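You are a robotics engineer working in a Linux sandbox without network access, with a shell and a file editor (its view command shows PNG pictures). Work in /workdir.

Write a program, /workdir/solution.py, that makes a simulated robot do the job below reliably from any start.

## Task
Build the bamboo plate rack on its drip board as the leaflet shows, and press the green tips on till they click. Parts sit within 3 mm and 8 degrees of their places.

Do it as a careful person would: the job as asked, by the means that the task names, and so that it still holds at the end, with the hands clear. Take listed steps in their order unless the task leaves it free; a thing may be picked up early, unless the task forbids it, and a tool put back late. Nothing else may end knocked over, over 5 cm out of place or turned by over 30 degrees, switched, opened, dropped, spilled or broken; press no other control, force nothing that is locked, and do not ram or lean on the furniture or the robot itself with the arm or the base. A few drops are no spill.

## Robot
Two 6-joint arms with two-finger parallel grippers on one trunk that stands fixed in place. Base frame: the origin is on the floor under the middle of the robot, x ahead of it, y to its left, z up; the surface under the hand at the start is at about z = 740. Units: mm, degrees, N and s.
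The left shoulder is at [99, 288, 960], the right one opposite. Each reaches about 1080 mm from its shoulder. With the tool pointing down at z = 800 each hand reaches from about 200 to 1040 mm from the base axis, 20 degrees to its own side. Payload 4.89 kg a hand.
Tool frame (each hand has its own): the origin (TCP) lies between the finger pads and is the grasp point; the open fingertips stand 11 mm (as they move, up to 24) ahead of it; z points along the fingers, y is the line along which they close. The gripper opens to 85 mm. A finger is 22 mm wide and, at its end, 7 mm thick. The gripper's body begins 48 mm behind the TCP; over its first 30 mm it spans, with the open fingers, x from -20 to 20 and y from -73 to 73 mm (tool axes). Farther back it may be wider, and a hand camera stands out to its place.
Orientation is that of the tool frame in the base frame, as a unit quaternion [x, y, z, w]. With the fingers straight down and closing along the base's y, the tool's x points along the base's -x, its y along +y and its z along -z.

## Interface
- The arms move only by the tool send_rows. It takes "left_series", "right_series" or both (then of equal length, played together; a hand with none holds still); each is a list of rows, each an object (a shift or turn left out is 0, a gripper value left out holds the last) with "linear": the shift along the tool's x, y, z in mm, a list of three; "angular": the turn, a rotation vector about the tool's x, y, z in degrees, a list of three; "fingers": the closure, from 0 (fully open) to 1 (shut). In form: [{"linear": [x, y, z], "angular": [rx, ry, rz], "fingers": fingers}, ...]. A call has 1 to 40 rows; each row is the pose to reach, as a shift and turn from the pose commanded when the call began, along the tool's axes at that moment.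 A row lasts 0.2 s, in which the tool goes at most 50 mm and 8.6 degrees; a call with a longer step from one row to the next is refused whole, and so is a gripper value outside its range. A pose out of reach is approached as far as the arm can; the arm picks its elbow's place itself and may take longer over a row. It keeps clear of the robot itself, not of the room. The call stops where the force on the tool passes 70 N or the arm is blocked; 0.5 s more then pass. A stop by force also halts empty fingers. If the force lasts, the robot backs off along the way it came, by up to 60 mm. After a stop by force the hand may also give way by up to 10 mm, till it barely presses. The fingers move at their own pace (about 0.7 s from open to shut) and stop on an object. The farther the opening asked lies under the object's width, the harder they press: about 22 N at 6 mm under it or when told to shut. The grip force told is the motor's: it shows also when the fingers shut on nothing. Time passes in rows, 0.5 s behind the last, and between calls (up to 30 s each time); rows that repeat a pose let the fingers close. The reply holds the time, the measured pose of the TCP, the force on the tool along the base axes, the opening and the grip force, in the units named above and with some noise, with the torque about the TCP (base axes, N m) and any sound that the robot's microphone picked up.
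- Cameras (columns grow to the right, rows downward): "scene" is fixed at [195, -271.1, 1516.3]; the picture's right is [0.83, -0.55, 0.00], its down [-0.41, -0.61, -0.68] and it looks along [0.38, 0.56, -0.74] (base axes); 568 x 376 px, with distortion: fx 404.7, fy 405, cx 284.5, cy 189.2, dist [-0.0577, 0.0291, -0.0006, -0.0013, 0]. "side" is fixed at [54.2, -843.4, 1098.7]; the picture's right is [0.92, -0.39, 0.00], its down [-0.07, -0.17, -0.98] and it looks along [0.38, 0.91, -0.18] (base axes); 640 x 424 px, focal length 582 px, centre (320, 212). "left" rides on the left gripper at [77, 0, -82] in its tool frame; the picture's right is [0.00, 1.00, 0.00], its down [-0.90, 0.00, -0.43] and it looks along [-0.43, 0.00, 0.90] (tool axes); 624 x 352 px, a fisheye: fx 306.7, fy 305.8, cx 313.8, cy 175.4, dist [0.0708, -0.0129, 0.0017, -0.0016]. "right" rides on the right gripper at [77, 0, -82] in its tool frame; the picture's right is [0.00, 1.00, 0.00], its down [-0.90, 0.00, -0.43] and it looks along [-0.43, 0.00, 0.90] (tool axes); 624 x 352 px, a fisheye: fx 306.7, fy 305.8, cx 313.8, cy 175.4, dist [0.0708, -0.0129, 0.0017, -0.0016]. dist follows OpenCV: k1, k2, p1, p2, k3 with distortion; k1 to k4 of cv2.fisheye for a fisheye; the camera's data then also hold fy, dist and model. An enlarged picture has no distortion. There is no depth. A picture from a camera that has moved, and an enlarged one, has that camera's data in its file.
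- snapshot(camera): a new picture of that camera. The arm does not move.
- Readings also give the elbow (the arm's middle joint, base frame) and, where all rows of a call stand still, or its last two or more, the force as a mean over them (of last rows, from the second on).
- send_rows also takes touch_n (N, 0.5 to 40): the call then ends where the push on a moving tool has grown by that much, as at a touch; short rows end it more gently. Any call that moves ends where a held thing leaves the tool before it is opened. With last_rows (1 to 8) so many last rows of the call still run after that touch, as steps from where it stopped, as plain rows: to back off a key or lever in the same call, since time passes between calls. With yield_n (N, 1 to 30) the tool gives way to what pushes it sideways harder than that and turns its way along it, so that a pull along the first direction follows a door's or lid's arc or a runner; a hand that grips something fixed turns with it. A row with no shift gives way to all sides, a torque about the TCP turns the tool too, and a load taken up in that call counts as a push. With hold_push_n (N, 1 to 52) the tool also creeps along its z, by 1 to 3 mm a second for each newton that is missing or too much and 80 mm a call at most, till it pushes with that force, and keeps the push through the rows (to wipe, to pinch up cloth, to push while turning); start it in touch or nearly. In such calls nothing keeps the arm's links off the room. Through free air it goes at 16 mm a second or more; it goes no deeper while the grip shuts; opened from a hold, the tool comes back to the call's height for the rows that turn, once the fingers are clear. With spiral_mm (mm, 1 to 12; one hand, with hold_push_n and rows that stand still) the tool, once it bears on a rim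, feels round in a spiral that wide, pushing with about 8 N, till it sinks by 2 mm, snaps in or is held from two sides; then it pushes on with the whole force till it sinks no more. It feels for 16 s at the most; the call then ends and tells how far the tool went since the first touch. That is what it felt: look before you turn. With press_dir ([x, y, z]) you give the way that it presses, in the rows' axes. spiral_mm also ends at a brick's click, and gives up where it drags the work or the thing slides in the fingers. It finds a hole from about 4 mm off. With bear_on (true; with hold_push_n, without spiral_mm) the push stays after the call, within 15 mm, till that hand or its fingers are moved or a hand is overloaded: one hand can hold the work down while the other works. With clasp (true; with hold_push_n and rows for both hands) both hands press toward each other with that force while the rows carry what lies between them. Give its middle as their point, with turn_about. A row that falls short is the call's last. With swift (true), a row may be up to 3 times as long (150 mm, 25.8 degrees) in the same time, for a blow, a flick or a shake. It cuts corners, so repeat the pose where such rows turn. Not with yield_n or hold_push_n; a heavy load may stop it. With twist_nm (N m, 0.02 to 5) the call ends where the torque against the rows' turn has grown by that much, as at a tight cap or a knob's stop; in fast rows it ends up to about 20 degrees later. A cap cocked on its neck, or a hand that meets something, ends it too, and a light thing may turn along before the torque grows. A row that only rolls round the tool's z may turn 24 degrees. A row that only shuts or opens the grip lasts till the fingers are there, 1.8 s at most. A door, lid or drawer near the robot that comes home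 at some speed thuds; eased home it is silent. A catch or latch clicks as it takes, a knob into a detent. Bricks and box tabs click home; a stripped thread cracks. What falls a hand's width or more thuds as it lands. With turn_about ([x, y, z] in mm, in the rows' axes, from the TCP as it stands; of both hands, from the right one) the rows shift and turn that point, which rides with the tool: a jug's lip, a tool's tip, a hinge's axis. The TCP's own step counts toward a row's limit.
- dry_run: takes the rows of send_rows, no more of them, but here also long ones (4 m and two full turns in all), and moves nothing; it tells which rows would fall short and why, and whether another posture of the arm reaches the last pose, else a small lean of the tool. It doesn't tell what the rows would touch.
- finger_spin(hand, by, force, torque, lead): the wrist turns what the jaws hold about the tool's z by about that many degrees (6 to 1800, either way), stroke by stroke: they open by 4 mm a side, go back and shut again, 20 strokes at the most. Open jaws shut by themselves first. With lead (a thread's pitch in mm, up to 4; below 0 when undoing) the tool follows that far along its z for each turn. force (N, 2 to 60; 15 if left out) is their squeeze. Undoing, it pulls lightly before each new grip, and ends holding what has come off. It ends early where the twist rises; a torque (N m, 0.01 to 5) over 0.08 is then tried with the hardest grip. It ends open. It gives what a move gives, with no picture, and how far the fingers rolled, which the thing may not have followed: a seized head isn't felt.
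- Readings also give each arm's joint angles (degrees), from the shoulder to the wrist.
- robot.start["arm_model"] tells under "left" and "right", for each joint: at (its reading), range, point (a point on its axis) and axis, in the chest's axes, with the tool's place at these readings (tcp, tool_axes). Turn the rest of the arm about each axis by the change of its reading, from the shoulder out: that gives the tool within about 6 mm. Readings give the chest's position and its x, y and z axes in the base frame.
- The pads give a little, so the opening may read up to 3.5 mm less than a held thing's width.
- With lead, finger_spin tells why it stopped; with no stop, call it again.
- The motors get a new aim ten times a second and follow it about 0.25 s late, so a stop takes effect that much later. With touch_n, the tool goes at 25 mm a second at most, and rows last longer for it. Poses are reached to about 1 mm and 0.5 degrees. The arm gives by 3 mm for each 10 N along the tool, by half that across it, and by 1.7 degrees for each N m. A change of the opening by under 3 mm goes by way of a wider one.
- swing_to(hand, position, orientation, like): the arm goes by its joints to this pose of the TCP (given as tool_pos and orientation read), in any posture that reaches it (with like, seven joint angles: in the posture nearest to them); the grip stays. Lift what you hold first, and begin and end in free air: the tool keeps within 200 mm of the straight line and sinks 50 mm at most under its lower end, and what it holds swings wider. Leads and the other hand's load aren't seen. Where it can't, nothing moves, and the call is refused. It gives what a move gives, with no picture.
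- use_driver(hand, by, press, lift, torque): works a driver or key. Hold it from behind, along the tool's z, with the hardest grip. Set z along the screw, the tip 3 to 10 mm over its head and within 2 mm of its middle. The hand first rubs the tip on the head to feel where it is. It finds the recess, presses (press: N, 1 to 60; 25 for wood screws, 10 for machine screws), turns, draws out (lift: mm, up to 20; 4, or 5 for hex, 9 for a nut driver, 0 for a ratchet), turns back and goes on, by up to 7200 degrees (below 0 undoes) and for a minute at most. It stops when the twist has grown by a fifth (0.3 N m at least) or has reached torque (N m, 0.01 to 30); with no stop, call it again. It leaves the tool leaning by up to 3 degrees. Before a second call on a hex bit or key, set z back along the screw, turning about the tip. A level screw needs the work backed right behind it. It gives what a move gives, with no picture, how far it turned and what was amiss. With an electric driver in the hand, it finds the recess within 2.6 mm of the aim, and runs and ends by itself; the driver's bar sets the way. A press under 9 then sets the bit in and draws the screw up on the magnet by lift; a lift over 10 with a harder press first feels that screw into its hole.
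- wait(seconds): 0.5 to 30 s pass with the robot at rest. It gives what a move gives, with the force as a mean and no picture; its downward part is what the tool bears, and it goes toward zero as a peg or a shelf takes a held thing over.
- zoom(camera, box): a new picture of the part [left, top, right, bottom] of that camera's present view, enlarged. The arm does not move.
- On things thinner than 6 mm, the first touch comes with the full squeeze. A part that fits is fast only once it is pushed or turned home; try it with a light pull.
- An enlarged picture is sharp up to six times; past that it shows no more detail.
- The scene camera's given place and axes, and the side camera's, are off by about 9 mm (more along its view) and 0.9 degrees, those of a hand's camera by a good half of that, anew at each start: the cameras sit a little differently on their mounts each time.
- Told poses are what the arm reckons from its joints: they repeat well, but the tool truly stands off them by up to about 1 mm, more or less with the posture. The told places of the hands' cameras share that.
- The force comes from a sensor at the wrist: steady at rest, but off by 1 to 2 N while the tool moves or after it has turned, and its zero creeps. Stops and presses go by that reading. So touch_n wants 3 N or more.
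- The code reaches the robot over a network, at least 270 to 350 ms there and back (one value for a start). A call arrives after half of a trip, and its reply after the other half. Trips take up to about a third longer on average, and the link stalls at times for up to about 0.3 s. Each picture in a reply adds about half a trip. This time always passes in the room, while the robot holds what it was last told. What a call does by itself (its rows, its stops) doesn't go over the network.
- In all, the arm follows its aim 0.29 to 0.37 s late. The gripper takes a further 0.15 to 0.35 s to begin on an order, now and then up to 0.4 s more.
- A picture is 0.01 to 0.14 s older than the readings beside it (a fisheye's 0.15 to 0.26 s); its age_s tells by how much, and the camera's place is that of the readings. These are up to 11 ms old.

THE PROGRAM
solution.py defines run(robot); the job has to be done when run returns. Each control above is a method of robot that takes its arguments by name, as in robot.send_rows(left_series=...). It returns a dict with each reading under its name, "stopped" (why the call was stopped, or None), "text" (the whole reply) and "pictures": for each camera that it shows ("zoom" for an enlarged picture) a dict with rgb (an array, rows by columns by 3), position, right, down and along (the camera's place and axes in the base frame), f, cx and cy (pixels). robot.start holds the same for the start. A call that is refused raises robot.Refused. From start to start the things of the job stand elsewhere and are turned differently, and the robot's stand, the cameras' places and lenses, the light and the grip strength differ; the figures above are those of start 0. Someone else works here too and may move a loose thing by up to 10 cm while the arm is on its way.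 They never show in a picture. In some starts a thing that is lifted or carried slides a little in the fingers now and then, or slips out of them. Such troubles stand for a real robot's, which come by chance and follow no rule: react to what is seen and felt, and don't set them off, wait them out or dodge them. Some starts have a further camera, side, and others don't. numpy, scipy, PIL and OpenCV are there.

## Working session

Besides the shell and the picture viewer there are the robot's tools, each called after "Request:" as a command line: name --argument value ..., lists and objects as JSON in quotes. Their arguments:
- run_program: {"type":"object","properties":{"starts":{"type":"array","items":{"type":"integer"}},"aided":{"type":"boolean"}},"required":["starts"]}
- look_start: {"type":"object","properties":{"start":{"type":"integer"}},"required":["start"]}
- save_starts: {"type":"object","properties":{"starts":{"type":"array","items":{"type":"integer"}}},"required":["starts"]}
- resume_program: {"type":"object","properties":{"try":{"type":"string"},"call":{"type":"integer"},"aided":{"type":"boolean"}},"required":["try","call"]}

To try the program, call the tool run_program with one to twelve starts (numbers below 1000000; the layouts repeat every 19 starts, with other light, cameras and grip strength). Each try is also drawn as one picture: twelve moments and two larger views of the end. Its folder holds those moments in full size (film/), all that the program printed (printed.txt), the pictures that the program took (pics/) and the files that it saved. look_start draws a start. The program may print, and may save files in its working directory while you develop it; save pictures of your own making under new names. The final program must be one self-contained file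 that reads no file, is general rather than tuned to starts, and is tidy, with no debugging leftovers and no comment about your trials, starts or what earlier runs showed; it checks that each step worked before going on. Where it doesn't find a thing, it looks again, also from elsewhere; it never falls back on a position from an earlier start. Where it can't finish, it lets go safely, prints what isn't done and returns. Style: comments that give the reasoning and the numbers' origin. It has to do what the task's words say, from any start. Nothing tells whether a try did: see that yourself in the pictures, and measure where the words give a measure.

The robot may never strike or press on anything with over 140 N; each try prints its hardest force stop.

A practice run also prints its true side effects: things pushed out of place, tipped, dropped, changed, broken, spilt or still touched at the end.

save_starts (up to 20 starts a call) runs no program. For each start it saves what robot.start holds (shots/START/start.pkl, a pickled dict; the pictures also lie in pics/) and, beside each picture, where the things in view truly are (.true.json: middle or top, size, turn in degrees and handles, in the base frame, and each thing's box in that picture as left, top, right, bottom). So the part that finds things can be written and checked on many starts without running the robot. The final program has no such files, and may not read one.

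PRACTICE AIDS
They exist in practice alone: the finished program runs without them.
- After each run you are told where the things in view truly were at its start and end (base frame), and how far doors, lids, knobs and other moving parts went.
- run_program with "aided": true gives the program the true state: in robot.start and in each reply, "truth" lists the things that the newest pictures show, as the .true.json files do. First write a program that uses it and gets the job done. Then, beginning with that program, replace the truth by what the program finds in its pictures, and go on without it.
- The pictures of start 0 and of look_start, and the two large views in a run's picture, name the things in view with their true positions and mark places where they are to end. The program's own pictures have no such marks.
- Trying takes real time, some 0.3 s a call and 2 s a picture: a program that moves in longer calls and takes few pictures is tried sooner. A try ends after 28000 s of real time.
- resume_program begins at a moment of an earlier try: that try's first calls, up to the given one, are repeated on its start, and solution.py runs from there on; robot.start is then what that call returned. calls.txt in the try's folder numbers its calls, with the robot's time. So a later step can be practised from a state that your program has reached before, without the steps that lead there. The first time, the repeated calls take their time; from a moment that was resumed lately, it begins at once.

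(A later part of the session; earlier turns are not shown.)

```bash
cd /workdir && cat src/b_vision.py
```

```text
# ---------------------------------------------------------------- pictures

FAINT_EDGE = 3.0       # grey levels per pixel; the camera's grain stays under this


class View:
    """An enlarged picture of the hand camera (free of distortion) and where it was taken."""

    def __init__(self, picture, tool, gap, mount):
        self.rgb = cv2.GaussianBlur(picture['rgb'].astype(np.float32), (0, 0), 0.7)
        self.f, self.centre = picture['f'], np.array([picture['cx'], picture['cy']])
        self.tool, self.mount = tool, mount
        self.hand = Body('hand', hand_shape(gap), tool)
        self.fields = {}

    @property
    def camera(self):
        return self.tool @ self.mount

    @property
    def eye(self):
        return self.camera[:3, 3]

    def project(self, points):
        local = (points - self.eye) @ self.camera[:3, :3]
        return self.f * local[..., :2] / np.maximum(local[..., 2:], 1) + self.centre

    def scale(self, point):
        """Pixels per mm at a point."""
        return self.f / max((point - self.eye) @ self.camera[:3, 2], 1)

    def on_level(self, pixels, z):
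        flat = (np.asarray(pixels, float) - self.centre) / self.f
        rays = np.concatenate([flat, np.ones_like(flat[..., :1])], -1) @ self.camera[:3, :3].T
        return self.eye + rays * (z - self.eye[2]) / np.minimum(rays[..., 2:], -1e-3)

    def within(self, pixels, border=3):
        return ((pixels > border) & (pixels < np.array(self.rgb.shape[1::-1]) - 1 - border)).all(-1)

    def shows(self, points, bodies, own=()):
        """Which points are in the picture and hidden neither by the hand nor by a body."""
        return self.within(self.project(points)) & in_sight(points, self.eye,
                                                            [self.hand, *bodies], own)

    def colours(self):
        """Brightness, greenness and warmth (red over blue); the last two ignore the exposure."""
        r, g, b = cv2.split(self.rgb + 4)
        return (r + g + b) / 3, (g - np.maximum(r, b)) / g, np.log(r / b)

    def yellowness(self):
        """A mix of the hues in which bamboo stands 0.14 above the table, the block and the mat."""
        r, g, b = cv2.split(cv2.GaussianBlur(self.rgb, (0, 0), 1) + 4)
        return np.log(g / b) - 0.7 * np.log(r / g)

    def edge_field(self, blur):
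        """The edges' directions, as doubled angles so that either side may be the brighter one."""
        if blur not in self.fields:
            smooth = cv2.GaussianBlur(self.rgb, (0, 0), blur)
            dx, dy = (cv2.Sobel(smooth, -1, *d) * (blur + 0.7) / 8 for d in ((1, 0), (0, 1)))
            field = np.dstack([(dx * dx - dy * dy).sum(-1), 2 * (dx * dy).sum(-1)])
            self.fields[blur] = field / ((dx * dx + dy * dy).sum(-1)[..., None] + (3 * FAINT_EDGE) ** 2)
        return self.fields[blur]

    def covered_by(self, clouds):
        """A mask of the hulls of some clouds of points."""
        mask = np.zeros(self.rgb.shape[:2], np.float32)
        for points in clouds:
            pixels = np.clip(self.project(points), -9999, 9999).round().astype(np.int32)
            cv2.fillConvexPoly(mask, cv2.convexHull(pixels), 1)
        return cv2.dilate(mask, np.ones((5, 5)))


def in_sight(points, eye, bodies, own=()):
    """Which points can be seen from eye. They may lie on the surface of the bodies in own."""
    length = norm(eye - points, axis=-1)[:, None] - 35      # stop short of the camera's own case
    steps = np.minimum(np.r_[0.7, 1.5, 3, np.arange(5, 150, 4.0)], length)
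    steps = np.c_[steps, np.maximum(length - np.arange(0, 110, 5.0), 5)]
    rays = points[:, None] + steps[..., None] * unit(eye - points)[:, None]
    seen = np.ones(len(points), bool)
    for body in {*bodies, *own}:
        seen &= body.distance(rays, far=1.0).min(1) > (-0.1 if body in own else 0.3)
    return seen


def sample(image, pixels):
    pixels = np.ascontiguousarray(pixels, np.float32)
    return cv2.remap(image, pixels, None, cv2.INTER_LINEAR, borderMode=cv2.BORDER_REPLICATE)


class Outline:
    """The edges of some bodies that a view should show, to be matched to the picture's edges."""

    def __init__(self, view, bodies, others=()):
        lines = np.vstack([body.edges(view.eye) for body in bodies])
        seen = view.shows(lines[:, :3], others, bodies)
        self.view, self.share = view, seen.mean()
        self.points = lines[seen, :3]
        self.pixels = view.project(self.points)
        self.along = unit(view.project(self.points + 0.1 * lines[seen, 3:]) - self.pixels)
        self.across = self.along[:, ::-1] * (1, -1)
        self.usable = len(self.points) >= 14
        self.scale = view.scale(self.points.mean(0)) if self.usable else 1.0

    def offsets(self, reach):
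        """For each point, how far across (px) the picture's edge lies, and how strong it is."""
        steps = span(reach + 1, 0.5)
        line = self.pixels[:, None] + steps[:, None] * self.across[:, None]
        colour = sum(sample(self.view.rgb, line + k * self.along[:, None]) for k in (-1, 0, 1)) / 3
        slope = norm(colour[:, 2:] - colour[:, :-2], axis=-1) / (steps[2] - steps[0])
        slope = cv2.GaussianBlur(slope, (5, 1), 1.0)
        left, mid, right = slope[:, :-2], slope[:, 1:-1], slope[:, 2:]
        steps = steps[2:-2]
        merit = mid * ((mid >= left) & (mid >= right)) * np.exp(-(steps / reach) ** 2)
        best = np.arange(len(merit)), merit.argmax(1)
        bend = np.maximum(2 * mid[best] - left[best] - right[best], 1e-6)
        between = np.clip((right[best] - left[best]) / (2 * bend), -1, 1) * (steps[1] - steps[0])
        return steps[best[1]] + between, mid[best] * (merit[best] > 0)

    def agreement(self):
        """The share of the points that have an edge where they should."""
        if not self.usable:
            return 0.0
        slack = max(0.8, 0.3 * self.scale)
        offset, strength = self.offsets(3 * slack)
        return float(np.mean((abs(offset) < slack) & (strength > FAINT_EDGE)))

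    def merits(self, moves, step):
        """For many rigid moves, about step mm apart, how well each lays the outline on edges."""
        field = self.view.edge_field(max(0.6, round(step * self.scale) / 2))
        nx, ny = self.across.T
        wanted = np.c_[nx * nx - ny * ny, 2 * nx * ny]
        merits = []
        for batch in np.array_split(moves, len(moves) // 1000 + 1):
            match = (sample(field, self.view.project(carry_all(batch, self.points))) * wanted).sum(-1)
            merits.append((np.maximum(match, 0) ** 2).mean(1))
        return np.concatenate(merits)


def move_bodies(bodies, move):
    for body in bodies:
        body.at = move @ body.at


def moves_of(frame, values):
    """Rigid moves, from rows of three shifts along and three turns about the axes of frame."""
    moves = np.tile(np.eye(4), (len(values), 1, 1))
    moves[:, :3, 3] = values[:, :3]
    moves[:, :3, :3] = Rotation.from_rotvec(values[:, 3:], degrees=True).as_matrix()
    return frame @ moves @ inv(frame)


def grid_of_moves(frame, *ranges):
    return moves_of(frame, np.array(list(itertools.product(*ranges)), float))


def outlines(views, bodies, others):
    return [outline for outline in (Outline(view, bodies, others) for view in views) if outline.usable]


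def search(views, bodies, others, moves, step):
    """Moves the bodies by the best of the given moves."""
    merits = [outline.merits(moves, step) for outline in outlines(views, bodies, others)]
    if merits:
        move_bodies(bodies, moves[sum(merits).argmax()])


def fit(views, bodies, others, frame, play, reach=2.0):
    """Moves the bodies, as one, until their edges lie on the pictures'; gives the agreement.

    play tells how far they may be off: three shifts along and three turns about frame's axes.
    """
    play, total = np.array(play, float), np.zeros(6)
    for narrowing in (1, 0.7, 0.4, 0.25, 0.2):
        rows = []
        for outline in outlines(views, bodies, others):
            window = max(2.0, reach * narrowing * outline.scale)
            local = carry(inv(frame), outline.points)
            slopes = [((outline.view.project(carry(frame @ pose(d[:3], d[3:]), local)) - outline.pixels)
                       * outline.across).sum(1) * 100 for d in np.diag(play) / 100]
            # Neighbouring points share their errors, so a view counts as 15 measurements at
            # most, each good to 0.4 px or, as the shapes are no truer, 0.1 mm.
            trust = min(15 / len(local), 0.25) / max(0.4, 0.1 * outline.scale) ** 2
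            rows.append(np.column_stack(np.broadcast_arrays(*outline.offsets(window), window, trust, *slopes)))
        if not rows:
            return 0.0
        rows = np.vstack(rows)
        (offset, strength, window, trust), slopes, step = rows.T[:4], rows[:, 4:], np.zeros(6)
        for tolerance in (1, 0.6, 0.4, 0.3):
            miss = (offset - slopes @ step) / (tolerance * window)
            weight = trust * np.minimum(strength / (4 * FAINT_EDGE), 1) ** 2 / (1 + miss ** 2) ** 2
            step = np.linalg.solve(slopes.T * weight @ slopes + np.eye(6),
                                   slopes.T * weight @ offset - total)
        total += step
        move_bodies(bodies, frame @ pose((step * play)[:3], (step * play)[3:]) @ inv(frame))
    return float(np.mean([outline.agreement() for outline in outlines(views, bodies, others)] or 0))


def fit_on_table(view, bodies, others, reach=2.0, roam=0.0, twist=0.0):
    """Fits things that can only slide and turn flat, after a search of roam mm and twist degrees."""
    def frame():
        return pose(np.mean([body.middle for body in bodies], axis=0))

    while roam > reach:
        step = np.clip(roam / 10, 0.7, 5)
        moves = grid_of_moves(frame(), span(roam, step), span(roam, step), [0], [0], [0],
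                              span(twist, min(step, 3)))
        search([view], bodies, others, moves, step)
        roam, twist = step, min(twist, 3)
    return fit([view], bodies, others, frame(), (5, 5, 0, 0, 0, 3), reach)


def fit_in_fingers(view, body, others):
    """Fits a held part, which can only slide and turn in the plane of the pads."""
    pads, given = view.tool @ shift(z=12), body.at
    ends = carry(given, body.shape.bounds)
    lever = np.degrees(1 / norm(carry(inv(pads), ends)[:, ::2], axis=1).max())     # degrees for 1 mm
    moves = grid_of_moves(pads, span(13, 1), [0], span(13, 1), [0], span(20, 1.3 * lever), [0])
    merits = sum(outline.merits(moves, 0.8) for outline in outlines([view], [body], others))
    best = fit([view], [body], others, pads, (0.7, 0.3, 1, 0.3, 0.5, 0.3), 1.2)
    # Mostly it has not slid, so another pose has to fit clearly better to be believed.
    doubt, places = 0.1, carry_all(moves, ends)
    for _ in range(8 if 0 < best < 1 - doubt else 0):
        k = merits.argmax()
        merits[norm(view.project(places) - view.project(places[k]), axis=-1).max(1)
               < 2 * view.scale(body.middle)] = 0
        slid = part(body.name, moves[k] @ given)
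        merit = fit([view], [slid], others, pads, (2, 0.3, 2, 0.3, 2, 0.3), 1.2)
        if merit > best + doubt:
            body.at, best, doubt = slid.at, merit, 0
    return best


# ---------------------------------------------------------------- finding things

def find_slab(view, mask, table, size, headings, allowed, open_end=False):
    """The pose of the slab whose top the mask fills best while leaving a band round it empty,
    and the contrast of the two (1 at best). With open_end, mask may go on past its +x side."""
    cell, half, band = 3.0, 220, 4
    middle = view.on_level(np.array(view.rgb.shape[1::-1]) / 2, table + size[2])
    cells = np.arange(-half, half + 1) * cell
    flat = np.stack(np.meshgrid(cells, cells, [0.0], indexing='ij'), -1)[:, :, 0]
    rows, columns = (2 * round(side / cell / 2 - 0.5) + 1 for side in size[:2])
    outer = (columns + 2 * band, rows + (1 if open_end else 2) * band)
    best = (None, -1.0)
    for angle in headings:
        points = carry(pose(middle, angle * Z), flat)
        pixels = view.project(points)
        top = sample(mask.astype(np.float32), pixels) * view.within(pixels).astype(np.float32)
        inside = cv2.boxFilter(top, -1, (columns, rows), normalize=False)
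        around = cv2.boxFilter(top, -1, outer, normalize=False,
                               anchor=(columns // 2 + band, rows // 2 + band)) - inside
        contrast = inside / (rows * columns) - around / (outer[0] * outer[1] - rows * columns)
        contrast[~allowed(points)] = -1
        peak = np.unravel_index(contrast.argmax(), contrast.shape)
        if contrast[peak] > best[1]:
            best = pose(points[peak] - size[2] * Z, angle * Z), float(contrast[peak])
    return best


def surfaces(view):
    """Masks of the bare table, the dark mat, white things and the dark wood of the peg block.

    The pale wooden table fills much of any wide view, so it is the yardstick. In any light, the
    mat is 0.55 times as bright and 0.42 less warm; the board 1.15 and -0.37; the block 0.45 and 0.29.
    """
    bright, _, warm = view.colours()
    table = (warm > np.percentile(warm, 85) - 0.1) & (bright > np.percentile(bright, 50))
    bright, warm = bright / np.median(bright[table]), warm - np.median(warm[table])
    return {'table': (warm > -0.19) & (bright > 0.3),
            'mat': (abs(warm + 0.42) < 0.16) & (bright > 0.3) & (bright < 0.78),
            'white': (abs(warm + 0.37) < 0.16) & (bright > 0.72),
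            'block': (warm > 0.15) & (bright < 0.65)}


def find_holes(view, z):
    """The middles of dark round spots, 8.4 mm wide, in wood at about height z."""
    red = view.rgb[..., 0] + 4
    width = int(13 * view.f / (view.eye[2] - z)) | 1
    around = cv2.morphologyEx(red, cv2.MORPH_CLOSE, np.ones((width, width), np.uint8))
    warm = view.colours()[2]
    holes = []
    for darkness in (0.55, 0.7, 0.4):
        contours = cv2.findContours((red < darkness * around).astype(np.uint8), cv2.RETR_LIST,
                                    cv2.CHAIN_APPROX_NONE)[0]
        for contour in contours:
            if not 8 <= len(contour) <= 4 * width:
                continue
            rim = view.on_level(contour[:, 0], z)
            middle = rim.mean(0)
            radii = norm(rim - middle, axis=1)
            wood = sample(warm, view.project(circle(middle, 6.5)[None, :, :3]))
            if (2.6 < radii.mean() < 5 and radii.std() < 0.8 and np.median(wood) > 0.3
                    and all(norm(middle - hole) > 5 for hole in holes)):
                holes.append(middle)
    return holes


def find_beams(view, table):
    """Cross bars and rails that stand as they will in the rack, told by their rows of holes."""
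    holes = np.array(find_holes(view, table + 21)).reshape(-1, 3)
    found = []
    for name, pattern in HOLES.items():
        for a, b in itertools.combinations(holes, 2):
            # The second hole from each end: these lie in the top face of either part.
            if abs(norm(b - a) + 2 * pattern[1, 0]) > 3:
                continue
            at = pose((*(a + b)[:2] / 2, table), heading(b - a) * Z)
            expected = view.on_level(view.project(carry(at, pattern)), table + 21)
            met = norm(expected[:, None] - holes, axis=-1).min(1) < 3
            body = part(name, at)
            # A hole on a notch's floor may be hidden; a rail needs all five to be told from a shifted one.
            if (met.sum() >= (5 if name == 'long rail' else 3)
                    and all(other.distance(body.middle[None])[0] > 3 for other in found)
                    and fit([view], [part(name, at)], [], at, (5, 5, 5, 0, 1, 3)) > 0.6):
                fit_on_table(view, [body], [])
                found.append(body)
    return found


def hole_pixels(view, beam):
    """Where the middle of each hole of a beam shows, measured singly; nan for a hidden one."""
    pixels = []
    for middle in HOLES[beam.name]:
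        hole = Body('hole', HOLE, beam.at @ pose(middle))
        clear = fit([view], [hole], [], hole.at, (2, 2, 0, 0, 0, 0), 1.5) > 0.7
        pixels.append(view.project(hole.at[:3, 3]) if clear else (np.nan, np.nan))
    return np.array(pixels)


def green_patches(view):
    """Outlines of the patches of the kit's strong green (0.45; the mat has about 0.06)."""
    mask = cv2.morphologyEx(np.uint8(view.colours()[1] > 0.22), cv2.MORPH_OPEN, np.ones((3, 3)))
    for contour in cv2.findContours(mask, cv2.RETR_EXTERNAL, cv2.CHAIN_APPROX_NONE)[0]:
        if view.within(contour[:, 0], 1).all():
            yield cv2.convexHull(contour)[:, 0].astype(np.float32)


def silhouette(view, body):
    rims = np.vstack([circle(z * Z, r)[:, :3] for z, r in zip(body.shape.z, body.shape.r)])
    return cv2.convexHull(view.project(carry(body.at, rims)).astype(np.float32))[:, 0]


def centroid(polygon):
    m = cv2.moments(polygon)
    return np.array([m['m10'], m['m01']]) / max(m['m00'], 1e-6)


def find_green(view, table):
    """Tips and the pot: green patches that have their size and outline."""
    found = []
    for patch in green_patches(view):
        for name in ('tip', 'spoon pot'):
            half = SHAPES[name].z[-1] / 2
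            spot = view.on_level(centroid(patch), table + half)
            body = part(name, pose(spot - half * Z))
            body.at[:3, 3] += spot - view.on_level(centroid(silhouette(view, body)), table + half)
            model = silhouette(view, body)
            shared = cv2.intersectConvexConvex(patch, model)[0]
            if shared > 0.7 * max(cv2.contourArea(patch), cv2.contourArea(model)):
                if fit_on_table(view, [body], [], reach=half / 4) > 0.5:
                    found.append(body)
    return found


# ---------------------------------------------------------------- finding a fallen part

class Traces:
    """What a view tells of a missing part, pixel by pixel: 1 where its colour shows and nothing
    known accounts for that, -1 where another colour shows and nothing known can hide it."""

    def __init__(self, view, name, known, table_tint):
        bright, green, _ = view.colours()
        if name in WOODEN:
            like = (view.yellowness() - table_tint - 0.025) / 0.07 * (green < 0) * (bright > 30)
        else:
            like = (green - 0.14) / 0.12
        like = np.clip(like, 0, 1)
        parts = [body for body in known if body.name in SHAPES]
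        alike = [body for body in known if body.name == 'leaflet'
                 or body in parts and (body.name in WOODEN) == (name in WOODEN)]
        skin = view.hand.shape.skin()
        fingers = [carry(view.tool, skin[(skin[:, 2] > -47) & (side * skin[:, 1] > 0)]) for side in (-1, 1)]
        self.view, self.name = view, name
        self.map = np.float32(like * (1 - view.covered_by(body.skin for body in alike))
                              - (1 - like) * (1 - view.covered_by(fingers + [body.skin for body in parts])))
        self.map[[0, -1]] = self.map[:, [0, -1]] = -0.2      # stands for all outside the picture
        # The picture with all else blacked out has no shadows or other edges to mislead a search.
        self.cutout = copy.copy(view)
        self.cutout.rgb, self.cutout.fields = view.rgb * np.float32(like ** 2)[..., None], {}

    def at(self, points):
        pixels = self.view.project(points)
        return np.vstack([sample(self.map, rows) for rows in np.array_split(pixels, len(pixels) // 9999 + 1)])

    def spots(self, level):
        """The middles of the patches that are no mere slivers, the largest first."""
        scale = self.view.f / (self.view.eye[2] - level)
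        thin, wide = (cv2.getStructuringElement(cv2.MORPH_ELLIPSE, (int(mm * scale) | 1,) * 2) for mm in (4, 24))
        mask = cv2.morphologyEx(np.uint8(self.map > 0.3), cv2.MORPH_OPEN, thin)
        count, labels = cv2.connectedComponents(cv2.dilate(mask, wide))
        patches = [np.argwhere((labels == k) & (mask > 0))[:, ::-1] for k in range(1, count)]
        sides = np.sort(np.ptp(SHAPES[self.name].bounds, axis=0))
        return [self.view.on_level(patch.mean(0), level) for patch in sorted(patches, key=len, reverse=True)
                if len(patch) > 0.15 * sides[1] * sides[2] * scale ** 2]


def support(traces, points, poses):
    """For each pose of a part's points, how well they lie on its traces: from -1 to 1."""
    return np.mean([each.at(carry_all(poses, points)).mean(1) for each in traces], axis=0)


def rough_frames(traces, spot, table):
    """Poses of a part's middle that lie along its traces, one for each way round it may be."""
    name, random = traces[0].name, np.random.default_rng(0)
    size = np.sort(np.ptp(SHAPES[name].bounds, axis=0))[::-1]
    reach = size[0] / 2 + 50
    # Of points strewn all round the spot, those are kept that some view has a trace of and none denies.
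    cloud = random.uniform((-reach, -reach, 0), (reach, reach, 160), (500, 500, 3)) + (*spot[:2], table)
    signs = np.array([each.at(cloud) for each in traces])
    cloud = cloud[(signs.min(0) > -0.3) & (signs.sum(0) > 0.9)]
    if len(cloud) < 10:
        return []
    frames = np.array([pose(a + random.uniform(0, size[0] / 2) * unit(b - a), heading(b - a) * Z)
                       @ spin(Y, angle_between(b - a, Z) - 90) for a, b in random.choice(cloud, (4000, 2))])
    rough = frames[support(traces, random.uniform(-1, 1, (150, 3)) * size * (0.5, 0.35, 0.35), frames).argmax()]
    if name in HOLES:
        return [rough @ spin(X, roll) for roll in range(0, 360, 45)]
    # A tip or the pot is too stubby for its axis to be sure.
    turns = [] if name in TENON else [(0, 0), (0, 180), *((yaw, 90) for yaw in range(0, 360, 30))]
    return ([rough @ spin(Y, 90), rough @ spin(Y, -90)]
            + [pose(rough[:3, 3], yaw * Z) @ spin(Y, tilt) for yaw, tilt in turns])


def recognise(traces, spot, table, known):
    """The part near the spot, in the pose that fits several views best; None if none fits well."""
    views, cutouts = zip(*((each.view, each.cutout) for each in traces))
    name = traces[0].name
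    shape = OUTLINED[name]
    centre, half = pose(np.mean(shape.bounds, axis=0)), np.ptp(shape.bounds, axis=0) / 2
    # Shifts and turns that move the part's rim by 1 mm; lengthwise it may be off much farther.
    unit_move = np.r_[1, 1, 1, [np.degrees(1 / norm(np.delete(half, k))) for k in range(3)]]
    scatter = np.vstack([np.outer(span(8, 0.4), np.eye(6)[half.argmax()]),
                         np.random.default_rng(0).normal(size=(1000, 6)) * unit_move])
    skin = shape.skin(half.min() / 1.5)
    best, most = None, 0.0
    for frame in rough_frames(traces, spot, table):
        body = Body(name, shape, frame @ inv(centre))
        for step in (2, 1.2):
            moves = moves_of(body.at @ centre, step * scatter)
            merits = support(traces, skin, moves @ body.at) + sum(
                outline.merits(moves, step) for outline in outlines(cutouts, [body], known)) / len(views)
            body.at = moves[merits.argmax()] @ body.at
            fit(cutouts, [body], known, body.at @ centre, 3 * unit_move, 2 * step)
        colour = support(traces, skin, body.at[None])[0]
        fit(views, [body], known, body.at @ centre, unit_move / 2, 1.0)
        # The arm is off by up to 1 mm, differently in each view, so each view judges by itself.
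        agreement = np.average(
            [fit([view], [Body(name, shape, body.at)], known, body.at @ centre, unit_move / 2, 1.2) for view in views],
            weights=[len(Outline(view, [body], known).points) + 1 for view in views])
        apart = all(other.distance(body.middle[None])[0] > 1 for other in known if other.name != 'ring')
        if apart and colour > 0.15 and agreement > 0.55 and 2 * colour + agreement > most:
            best, most = body, 2 * colour + agreement
    return best and part(name, shift(z=np.clip(table - best.skin[:, 2].min(), 0, 1)) @ best.at)
```

```bash
cd /workdir && cat src/c_arm.py
```

```text
# ---------------------------------------------------------------- the arm

DOWN = spin(Y, 180)            # fingers down, closing along y, the camera on the robot's side
OPEN = 85.0
AT_EASE = (540, 200)           # ahead of the left shoulder, at half the arm's reach


class Mishap(Exception):
    """A step did not work; the hand is made safe and the step is tried again."""


def must(stop):
    if stop:
        raise Mishap(stop)


class Arm:
    """One arm: moves through poses of the base frame, and the latest readings."""

    def __init__(self, robot, side):
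        self.robot, self.side, self.reply = robot, side, robot.start
        self.aim = self.measured       # rows count from the commanded pose, so that is tracked

    def reading(self, name):
        return np.array(self.reply[f'{self.side}_{name}'], float)

    @property
    def measured(self):
        turn = Rotation.from_quat(self.reading('orientation')).as_rotvec(degrees=True)
        return pose(self.reading('tool_pos'), turn)

    @property
    def gap(self):
        return float(self.reading('finger_gap'))

    @property
    def heard_snap(self):
        return any(word in self.reply['text'] for word in ('snap', 'click'))

    def play(self, poses, gap=None, gap_from=0, **options):
        """Sends poses as rows, in as many calls as it takes, and sets the fingers from row gap_from
        on; gives the reason of a stop, if any."""
        done = 0
        while done < len(poses):
            rows = []
            for target in poses[done:done + 40]:
                step = inv(self.aim) @ target
                if rows and norm(turn_of(step)) > 165:     # a rotation vector flips at half a turn
                    break
                rows.append({'linear': step[:3, 3].tolist(), 'angular': turn_of(step).tolist()})
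                if gap is not None and done + len(rows) > gap_from:
                    rows[-1]['fingers'] = float(np.clip(1 - gap / OPEN, 0, 1))
            try:
                self.reply = self.robot.send_rows(**{f'{self.side}_series': rows}, **options)
            except self.robot.Refused as refusal:
                return f'a move was refused ({refusal})'
            done += len(rows)
            self.aim = self.measured if self.reply['stopped'] else poses[done - 1]
            if self.reply['stopped']:
                return self.reply['stopped']
        return None

    def slide(self, by, speed=150.0, rest=0, **options):
        """Goes straight by a vector at speed mm/s (a row lasts 0.2 s), then stays for rest rows."""
        count = max(1, int(np.ceil(norm(by) / (0.2 * speed))))
        poses = [pose(np.multiply(by, k / count)) @ self.aim for k in range(1, count + 1)]
        return self.play(poses + poses[-1:] * rest, **options)

    def grip(self, gap):
        self.play([self.aim], gap)

    def wait(self):
        self.reply = self.robot.wait(seconds=0.5)

    def settle(self, goal, point, slack, twist_slack):
        """Brings a point of the tool frame to within slack mm of where the pose goal has it.

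        The joints stick on moves of under a millimetre, so each try takes a short run-up.
        """
        pivot, asked = pose(carry(goal, point)), goal
        for _ in range(5):
            must(self.play([pivot @ pose((1.5 * k, 1.5 * k, k), 0.7 * k * Z) @ inv(pivot) @ asked
                            for k in (2, 2, 1, 0, 0)]))
            miss = carry(goal, point) - carry(self.measured, point)
            twist = turn_of(goal @ inv(self.measured))[2]
            if norm(miss[:2]) < slack and abs(twist) < twist_slack:
                break
            asked = pivot @ pose(0.7 * miss, 0.8 * twist * Z) @ inv(pivot) @ asked


class Linkage:
    """The left arm's posture for a pose of the tool, in closed form, elbow up."""

    def __init__(self, start):
        model = start['arm_model']['left']
        points = np.array(model['point']) + start['chest position']
        axes = np.array(model['axis'])
        self.base, sideways = points[0], axes[1]
        self.upper = norm(np.cross(points[3] - points[1], sideways))
        self.fore = norm(np.cross(points[4] - points[3], sideways))
        self.offset = (self.base - points[5]) @ sideways
        self.link = (points[6] - points[5]) @ axes[5]
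        wrist = points[5] + self.link * axes[5]
        self.length = norm(np.add(model['tcp'], start['chest position']) - wrist)
        self.roll_limit = model['range'][6][1] - 6

    def posture(self, tool):
        """The hand's heading as the joints count it (not wrapped) and balls (x, y, z, radius) that
        cover the arm; None where the arm would be at a limit or near a singular posture."""
        along = tool[:3, 2]
        wrist = tool[:3, 3] - self.length * along
        out = wrist - self.base
        if norm(out[:2]) < 2 * self.offset:
            return None
        bearing = heading(out) + np.degrees(np.arcsin(self.offset / norm(out[:2])))
        forward, sideways = spin(Z, bearing)[:3, :2].T
        link = unit(np.cross(along, sideways))
        corner = wrist - self.link * link
        far, high = (corner - self.base) @ forward, (corner - self.base)[2]
        bend = np.arccos(np.clip((far ** 2 + high ** 2 - self.upper ** 2 - self.fore ** 2)
                                 / (2 * self.upper * self.fore), -1, 1))
        roll = heading((-link @ tool[:3, 0], -link @ tool[:3, 1]))
        if not (22 < np.degrees(bend) < 155 and abs(roll) < self.roll_limit
                and abs(along @ sideways) < 0.87 and link @ forward > 0 and link[2] > -0.8):
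            return None
        lean = np.arctan2(far, high) - np.arctan2(self.fore * np.sin(bend),
                                                  self.upper + self.fore * np.cos(bend))
        elbow = self.base + self.upper * (np.sin(lean) * forward + np.cos(lean) * Z)
        # The forearm runs 13 cm to the left of the hand, and the motor at its end stands out more.
        motor = corner + self.offset * sideways
        balls = [(wrist, 52), (wrist + 45 * along, 45), (corner, 55), (motor + 12 * sideways, 48),
                 ((motor + corner) / 2, 48), ((motor + elbow) / 2, 48), (elbow, 72)]
        return bearing + roll, np.array([(*middle, radius) for middle, radius in balls])


def attitude(yaw, lean=(0, 0, 0)):
    """The hand pointing down, turned to yaw, then tipped by a level rotation vector."""
    return pose(turn=lean) @ spin(Z, yaw) @ DOWN


def yaw_and_lean(tool):
    lean = unit(np.cross(-Z, tool[:3, 2])) * angle_between(-Z, tool[:3, 2])
    return heading((pose(turn=-lean) @ tool @ DOWN)[:3, 0]), lean


class Planner:
    """Keeps the hand, the arm and a held part off the bodies of the room."""

    def __init__(self, start):
        self.linkage = Linkage(start)
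        self.bodies = []

    def clearance(self, tool, gap, load=None):
        """Room to spare at a pose, beyond what the hand keeps, 2.5 mm for the load (points in the
        tool frame) and 12 mm for the arm."""
        posture = self.linkage.posture(tool)
        if posture is None:
            return -np.inf
        hand = hand_skin(round(gap))
        if load is not None:
            hand = np.vstack([hand, np.c_[load, np.full(len(load), 2.5)]])
        points, balls = carry(tool, hand[:, :3]), posture[1]
        low, high = points.min(0), points.max(0)
        spare = 20.0
        for body in self.bodies:
            middle, size = body.middle, norm(np.subtract(*body.shape.bounds)) / 2
            if norm(balls[:, :3] - middle, axis=1).min() < size + 110:
                spare = min(spare, (body.distance(balls[:, :3], 110.0) - balls[:, 3] - 12).min())
            if norm(middle - np.clip(middle, low, high)) < size + 26:
                spare = min(spare, (body.distance(points, 26.0) - hand[:, 3]).min())
            if spare < -25:
                break
        return spare

    def line(self, start, goal, speed):
        """Rows from start to goal. The hand turns the way its last joint allows, which may be the
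        long way round, by 8 degrees a row at most, and the first and last rows are short."""
        ends = []
        for tool in (start, goal):
            yaw, lean = yaw_and_lean(tool)
            posture = self.linkage.posture(tool)
            counted = posture[0] if posture else heading(tool[:3, 3] - self.linkage.base) + 12
            ends.append(np.r_[tool[:3, 3], counted + wrap(yaw - counted), lean])
        change = ends[1] - ends[0]
        count = int(np.ceil(max(norm(change[:3]) / (0.2 * speed),
                                (abs(change[3]) + norm(change[4:])) / 8)))
        parts = np.r_[(np.arange(count) + 0.5) / max(count, 1), 1]
        return [pose(v[:3]) @ attitude(v[3], v[4:]) for v in ends[0] + parts[:, None] * change]

    def raised(self, tool, level):
        """A pose lifted to a level. At long reach the arm has to draw back as it rises."""
        for back in range(0, 200, 20):
            over = shift(-back, 0, max(level - tool[2, 3], 0)) @ tool
            if level <= tool[2, 3] or self.linkage.posture(shift(10) @ over):
                break
        return over

    def route(self, start, goal, gap, load=None):
        """The lowest way of the form up, across, down that is clear; None if there is none."""
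        ends = [self.clearance(tool, gap, load) for tool in (start, goal)]
        low = min(start[2, 3], goal[2, 3])

        def clear(a, b, wanted):
            return all(self.clearance(tool, gap, load) >= wanted(tool) for tool in self.line(a, b, 100))

        def ample(tool):
            # The arm lags and cuts corners, so more room is asked on the way than at its ends.
            return min(12, max(min(ends), 0) + 6, *(end - 1 + norm((tool - at)[:3, 3]) / 8
                                                    for end, at in zip(ends, (start, goal))))

        for detour, level in itertools.product((False, True), low + np.arange(0, 330, 25)):
            stops = [self.raised(tool, level) for tool in (start, goal)]
            if detour:      # the hand does its turning where the arm is at ease
                stops[1:1] = [pose((*AT_EASE, level), turn_of(tool)) for tool in stops]
            # Above all the parts only the wall and the leaflet are left, which no height gets round.
            wanted = ample if level <= low + 200 else lambda _: min(*ends, 0) - 1
            if (all(clear(a, b, wanted) for a, b in zip(stops, stops[1:]))
                    and clear(start, stops[0], lambda _: min(ends[0], 0) - 1)
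                    and clear(stops[-1], goal, lambda _: min(ends[1], 0) - 1)):
                stops = [start, *stops, goal]
                return [row for a, b in zip(stops, stops[1:]) if not np.allclose(a, b)
                        for row in self.line(a, b, 230 if load is None else 160)]
        return None
```

```bash
cd /workdir && cat src/d_job.py
```

```text
# ---------------------------------------------------------------- looking about

class Worker:
    """The left hand with its camera, and what it knows of the room."""

    def __init__(self, robot):
        self.robot = robot
        self.arm = Arm(robot, 'left')
        self.planner = Planner(robot.start)
        self.bodies = self.planner.bodies
        self.lens = robot.start['pictures']['left']
        # The camera as it is meant to sit on the hand, and as it is found to sit.
        self.nominal = shift(77, 0, -82) @ spin(Y, -25.56) @ spin(Z, 90)
        self.mount = self.nominal.copy()
        self.table, self.table_tint = 740.0, None
        self.mat = None
        self.rack = []                             # the board and what is built on it
        self.stock = []                            # the peg block and the pegs still in it
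        self.loose = []                            # all parts that are yet to be built in
        self.held, self.grasp = None, None         # the part in the fingers, and how it is held
        self.lost = []                             # parts gone missing, as they were last known

    def load(self):
        return None if self.held is None else carry(inv(self.grasp.tool), self.held.shape.skin())

    def go(self, goal, gap=None):
        """Takes the hand to goal round all that is known, setting empty fingers on the way."""
        gap = None if self.held else gap
        widest = max(self.arm.gap, gap or 0)
        rows = self.planner.route(self.arm.aim, goal, widest, self.load())
        if rows is None:
            raise Mishap('there is no clear way for the hand')
        free = next((k for k, row in enumerate(rows) if self.planner.clearance(row, widest) > 0), len(rows))
        must(self.arm.play(rows + [goal], gap, free))
        if norm(self.arm.reading('tool_pos') - goal[:3, 3]) > 5:
            raise Mishap('the hand fell short of its goal')
        if gap is not None and abs(self.arm.gap - gap) > 2:
            self.arm.grip(gap)

    def zoom(self, box):
        # The picture is up to 0.26 s old, so the hand has to have been at rest for that long.
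        self.arm.wait()
        picture = self.robot.zoom(camera='left', box=box)['pictures']['zoom']
        # The picture's axes are told more finely than the tool's; its place is told less truly.
        tool = pose(self.arm.reading('tool_pos'))
        axes = np.array([picture[k] for k in ('right', 'down', 'along')]).T
        tool[:3, :3] = Rotation.from_matrix(axes).as_matrix() @ self.nominal[:3, :3].T
        return View(picture, tool, self.arm.gap, self.mount)

    def look(self, point, radius):
        """An enlarged picture of a ball round a point, from where the hand is."""
        local = carry(inv(self.arm.measured @ self.mount), point)
        off_axis = np.radians(angle_between(local, Z))
        bent = off_axis * np.polyval([*self.lens['dist'][::-1], 1], off_axis ** 2)
        middle = (self.lens['cx'], self.lens['cy']) + self.lens['f'] * bent * unit(local[:2])
        half = max(self.lens['f'] * np.arctan(radius / norm(local)), 55)     # six times at most
        size = np.array(self.lens['rgb'].shape[1::-1])
        middle = np.clip(middle, 0, size)
        corners = np.clip([middle - half, middle + half], 0, size)
        return self.zoom([int(v) for v in corners.ravel()])

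    def look_over(self, points, margin):
        """An enlarged picture that takes in the points, with margin mm round them."""
        eye = (self.arm.measured @ self.mount)[:3, 3]
        rays, far = unit(points - eye), norm(points - eye, axis=1).mean()
        middle = unit(rays.min(0) + rays.max(0))
        return self.look(eye + far * middle, far * np.tan(np.arccos((rays @ middle).min())) + margin)

    def look_at(self, body):
        return self.look_over(body.skin, 15)

    def vantage(self, points, height=130.0, like=None, own=()):
        """A clear pose of the open hand, with the TCP about height over the points, from which
        they are seen steeply. Poses turned like the given one come first."""
        target = points.mean(0)
        yaw, lean = yaw_and_lean(self.arm.aim if like is None else like)
        leans = [lean, 0 * Z] + [carry(spin(Z, a), size * X)
                                 for size in (18, 32) for a in range(0, 360, 45)]
        options = []
        for turn, tip, aside in itertools.product(range(-150, 181, 30), leans, (0, -70, 70)):
            tool = pose(target) @ attitude(yaw + turn, tip) @ shift(-15, aside, -height)
            slant = angle_between((tool @ self.mount)[:3, 3] - target, Z)
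            options.append((abs(turn) / 6 + max(slant, 20) + norm(tip - lean) / 5 + norm(tip) / 4,
                            tool))
        best, most = None, 0.3
        for _, tool in sorted(options, key=lambda option: option[0]):
            if self.planner.clearance(tool, OPEN, self.load()) > 4:
                share = in_sight(points, (tool @ self.mount)[:3, 3],
                                 [b for b in self.bodies if b not in own]
                                 + [Body('hand', hand_shape(OPEN), tool)]).mean()
                if share > most:
                    best, most = tool, share
                if share > 0.85:
                    break
        if best is None:
            raise Mishap('no clear view')
        return best

    def others(self, *bodies):
        return [body for body in [*self.bodies, self.held] if body and body not in bodies]

    def overview(self, place):
        self.go(pose(place) @ DOWN, OPEN)
        return self.zoom([60, 0, 564, 300])

    def map_room(self, view):
        """Finds the mat, the leaflet and the table's edges in a wide view; False if it cannot."""
        masks = surfaces(view)
        at, contrast = find_slab(view, masks['mat'] | masks['white'], self.table, (348, 598, 0),
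                                 span(12, 1.5), lambda p: norm((p - view.eye)[..., :2], axis=-1) < 330)
        if contrast < 0.25:
            return False
        mat = Body('mat', MAT, at)
        fit_on_table(view, [mat], [], reach=12)
        at, contrast = find_slab(
            view, masks['white'], self.table, (24, 428, 2), heading(mat.at[:3, 0]) + span(16, 2),
            lambda p: (abs(carry(inv(mat.at), p) - (210, 0, 0)) < 150).all(-1), open_end=True)
        if contrast < 0.4:
            return False
        leaflet = Body('leaflet', LEAFLET, at @ shift(-12) @ LEAFLET_LEAN)
        fit_on_table(view, [leaflet], [], reach=6)
        # The side wall rises where the strip of bare table beside the mat ends.
        ys = np.arange(305.0, 700, 2)
        strip = view.project(carry(mat.at, np.stack(np.meshgrid(span(170, 10), ys, [0]), -1)[:, :, 0]))
        bare = sample(masks['table'].astype(np.float32), strip).mean(1)
        wall = ys[np.argmax(bare < 0.3)] if (bare < 0.3).any() else ys[-1]
        room = Boxes([(-450, 400, -1500, wall, -60, -1.5),        # the table
                      (-1500, 600, wall, wall + 300, -60, 1200),  # the side wall
                      (390, 700, -1500, 1000, -60, 1200),         # the wall behind the table
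                      (-175, 175, -1000, -440, 0, 102),           # the things on the next mat,
                      (-128, 128, -440, -346, 0, 102),            # its row of jars
                      (175, 390, -1000, -400, 0, 270)])           # and its leaflet
        self.mat, self.table_tint = mat.at, np.median(view.yellowness()[masks['table']])
        self.bodies[:] = [Body('room', room, mat.at), leaflet]
        return True

    def in_work_area(self, point):
        """Leaves out the leaflet's drawings and what belongs to the next job."""
        x, y, _ = carry(inv(self.mat), point)
        u, v, _ = carry(LEAFLET_LEAN @ inv(self.bodies[1].at), point)
        return -450 < x < 390 and y > -420 and not (u > 10 and abs(v) < 212)

    def detect(self, view):
        found = find_beams(view, self.table) + find_green(view, self.table)
        return [body for body in found if self.in_work_area(body.middle)
                and view.shows(body.middle[None], self.bodies[:2]).all()]

    def sweep(self, turn=0):
        """Views from above that together cover the work area, beside the leaflet too."""
        for x, y, yaw in ((-20, 0, 0), (-230, 170, 0), (-230, -170, 0), (-40, -290, -30),
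                          (150, -290, -30), (130, 0, 0), (0, 230, 40), (230, 270, 30)):
            like = self.mat @ attitude(yaw + turn)
            point = carry(self.mat, (x, y, 30))
            try:
                self.go(self.vantage(point[None], 240, like, self.bodies[2:]), OPEN)
            except Mishap:
                continue
            yield self.look(point, 210)

    def calibrate(self, first, target):
        """Finds how the camera sits on the hand, and the table's height, from the beams' holes:
        seen from near and far, with the hand turned and tipped, they must stay in their places."""
        views = [first]
        for yaw, pitch, aside, height in ((100, 0, 0, 130), (50, -22, 70, 240), (0, 0, 0, 100),
                                          (-30, 22, -80, 220), (-80, -22, 0, 140), (-130, 0, 70, 220)):
            tools = [pose(target - back * Y) @ attitude(yaw) @ spin(Y, pitch) @ shift(20, aside, -height - up)
                     for back in (0, 50, 100) for up in (0, 50, 100)]
            # Nothing on the table is known yet; the tallest part stands 132 mm high.
            tools = [tool for tool in tools if tool[2, 3] > self.table + 170
                     and self.planner.clearance(tool, OPEN) > 10]
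            if tools:
                self.go(tools[0], OPEN)
                views.append(self.look(target, 125))
        beams, sightings = [], []
        for view in views:
            # As yet the camera may be 2 cm off along its view, which makes the beams seem higher.
            for seen in max((find_beams(view, self.table + up) for up in span(18, 6)), key=len):
                pixels = hole_pixels(view, seen)
                seen.at[:3, 3] = view.on_level(view.project(seen.at[:3, 3]), self.table)
                if self.in_work_area(seen.middle) and view.shows(seen.middle[None], self.bodies[:2]).all():
                    same = [k for k, beam in enumerate(beams)
                            if beam.name == seen.name and norm(beam.middle - seen.middle) < 40]
                    if not same:
                        beams.append(seen)
                    k = same[0] if same else len(beams) - 1
                    order = 1 if seen.at[:3, 0] @ beams[k].at[:3, 0] > 0 else -1
                    sightings.append((view, k, pixels[::order]))
        if len({view for view, _, _ in sightings}) < 5:
            return False

        def misses(v):
            self.mount[:] = self.nominal @ pose(v[:3], v[3:6])
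            holes = [carry(beam.at @ pose((x, y, v[6]), turn * Z), HOLES[beam.name])
                     for beam, (x, y, turn) in zip(beams, v[7:].reshape(-1, 3))]
            sway = v[-3 * len(views):].reshape(-1, 3)      # the arm's own error in each posture
            # The last terms hold things near their told places. Like 0.3 px count: 5 mm and
            # 0.5 degrees of the camera, 0.75 mm of the table and 0.2 mm of sway.
            return np.nan_to_num(np.concatenate(
                [(view.project(holes[k] + sway[views.index(view)]) - pixels).ravel()
                 for view, k, pixels in sightings]
                + [0.06 * v[:3], 0.6 * v[3:6], 0.4 * v[6:7], 1.5 * sway.ravel()]))

        solution = least_squares(misses, np.zeros(7 + 3 * len(beams) + 3 * len(views))).x
        if misses(solution).std() > 0.8:
            self.mount[:] = self.nominal
            return False
        self.table += solution[6]
        return True

    def get_bearings(self):
        """Maps the room, calibrates the camera and finds the board and the peg block."""
        for place in ((680, 230, 1190), (600, 130, 1230), (560, 280, 1230)):
            wide = self.overview(place)
            if not self.map_room(wide):
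                continue
            for view in itertools.chain([wide], self.sweep()):
                beams = [b for b in self.detect(view) if b.name == 'long rail']
                if beams and self.calibrate(view, min(beams, key=lambda b: norm(
                        b.middle - carry(self.mat, (-120, -50, 0)))).middle):
                    break
            else:
                continue
            wide = self.overview(place)
            if self.map_room(wide) and self.find_board(wide) and self.find_block(wide):
                self.note(self.detect(wide))
                return
        raise Mishap('the work place was not recognised')

    def find_board(self, wide):
        at, contrast = find_slab(wide, surfaces(wide)['white'], self.table, (276, 150, BOARD_TOP),
                                 range(0, 180, 3),
                                 lambda p: (abs(carry(inv(self.mat), p)) < (200, 300, 50)).all(-1))
        if contrast < 0.4:
            return False
        self.go(pose(at[:3, 3]) @ attitude(wrap(2 * heading(at[:3, 1])) / 2) @ shift(-45, 0, -215), OPEN)
        view = self.look(at[:3, 3], 165)
        board = Body('board', BOARD, at)
        if fit_on_table(view, [board], [], reach=8) < 0.5:
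            return False
        self.rack = max((board_set(board.at @ spin(Z, turn)) for turn in (0, 180)),
                        key=lambda bodies: Outline(view, bodies[1:]).agreement())
        self.bodies += self.rack
        return True

    def find_block(self, wide):
        at, contrast = find_slab(wide, surfaces(wide)['block'], self.table, (206, 72, BLOCK_TOP),
                                 range(0, 180, 3),
                                 lambda p: (abs(carry(inv(self.mat), p)) < (400, 330, 50)).all(-1))
        if contrast < 0.3:
            return False
        self.go(self.vantage(carry(at, [(0, 0, 90)]), 160, attitude(-90)), OPEN)
        view = self.look(carry(at, (0, 0, 70)), 150)
        options = [block_set(at @ spin(Z, turn)) for turn in (0, 180)]
        merits = [fit_on_table(view, bodies, [], roam=8, twist=4) for bodies in options]
        if max(merits) < 0.6:
            return False
        self.stock = options[np.argmax(merits)]
        self.bodies += self.stock
        self.loose += self.stock[1:]
        return True

    def note(self, found):
        """Adds newly seen loose parts to what is known."""
        for body in found:
            known = [b for b in self.loose + self.rack
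                     if b.name == body.name and norm(b.middle - body.middle) < 16]
            if not known:
                self.loose.append(body)
                self.bodies.append(body)
            elif known[0] in self.loose:
                known[0].at = body.at

    def missing(self):
        return [name for name, count in COUNTS.items()
                if sum(body.name == name for body in self.loose + self.rack) < count]

    def survey(self):
        """Finds the parts as they are laid out: upright on the table."""
        views = self.sweep()
        while self.missing() and (view := next(views, None)):
            self.note(self.detect(view))

    def forget(self, body):
        for group in (self.loose, self.stock, self.rack, self.bodies):
            if body in group:
                group.remove(body)

    def lose(self, body, why):
        self.forget(body)
        self.lost.append(body)
        raise Mishap(why)

    def look_down(self, point, radius, like=None):
        point = np.r_[point[:2], self.table + 20]
        self.go(self.vantage(point[None], 0.4 * radius + 140, like, self.bodies[2:]), OPEN)
        return self.look(point, radius)

    def relocate(self, group):
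        """Finds the rack or the peg block again, which may have been moved by up to 10 cm."""
        view = self.look_down(group[0].middle, 250)
        before = group[0].at
        for roam, twist in ((4, 2), (110, 24)):
            if fit_on_table(view, group, self.others(*group), 2, roam, twist) > 0.5:
                return
            move_bodies(group, before @ inv(group[0].at))

    def traces(self, view, name):
        return Traces(view, name, self.bodies, self.table_tint)

    def examine(self, name, spot):
        """Looks from three sides at what may be a missing part, and takes it up if it is."""
        traces, first = [], yaw_and_lean(self.arm.aim)[0]
        for yaw in sorted((-100, 10, 120), key=lambda yaw: yaw * (10 - first)):
            with contextlib.suppress(Mishap):
                self.go(self.vantage(spot[None], 170, attitude(yaw), self.bodies[2:]), OPEN)
                view = self.look(spot, np.ptp(SHAPES[name].bounds, axis=0).max() / 2 + 45)
                traces.append(self.traces(view, name))
        body = recognise(traces, spot, self.table, self.bodies) if len(traces) > 1 else None
        if body is not None:
            self.loose.insert(0, body)
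            self.bodies.append(body)
        return body is not None

    def hunt(self, name, near=()):
        """Searches for a part that may lie any way up: first near the given points, then all over."""
        spots = []
        for view in itertools.chain((self.look_down(point, 190) for point in near),
                                    self.sweep(), self.sweep(-70)):
            for spot in filter(self.in_work_area, self.traces(view, name).spots(self.table + 15)):
                spots.append(spot)
                # A spot that has been examined twice in vain is left alone.
                if (norm(spots - spot, axis=1) < 25).sum() <= 2 and self.examine(name, spot):
                    return
```

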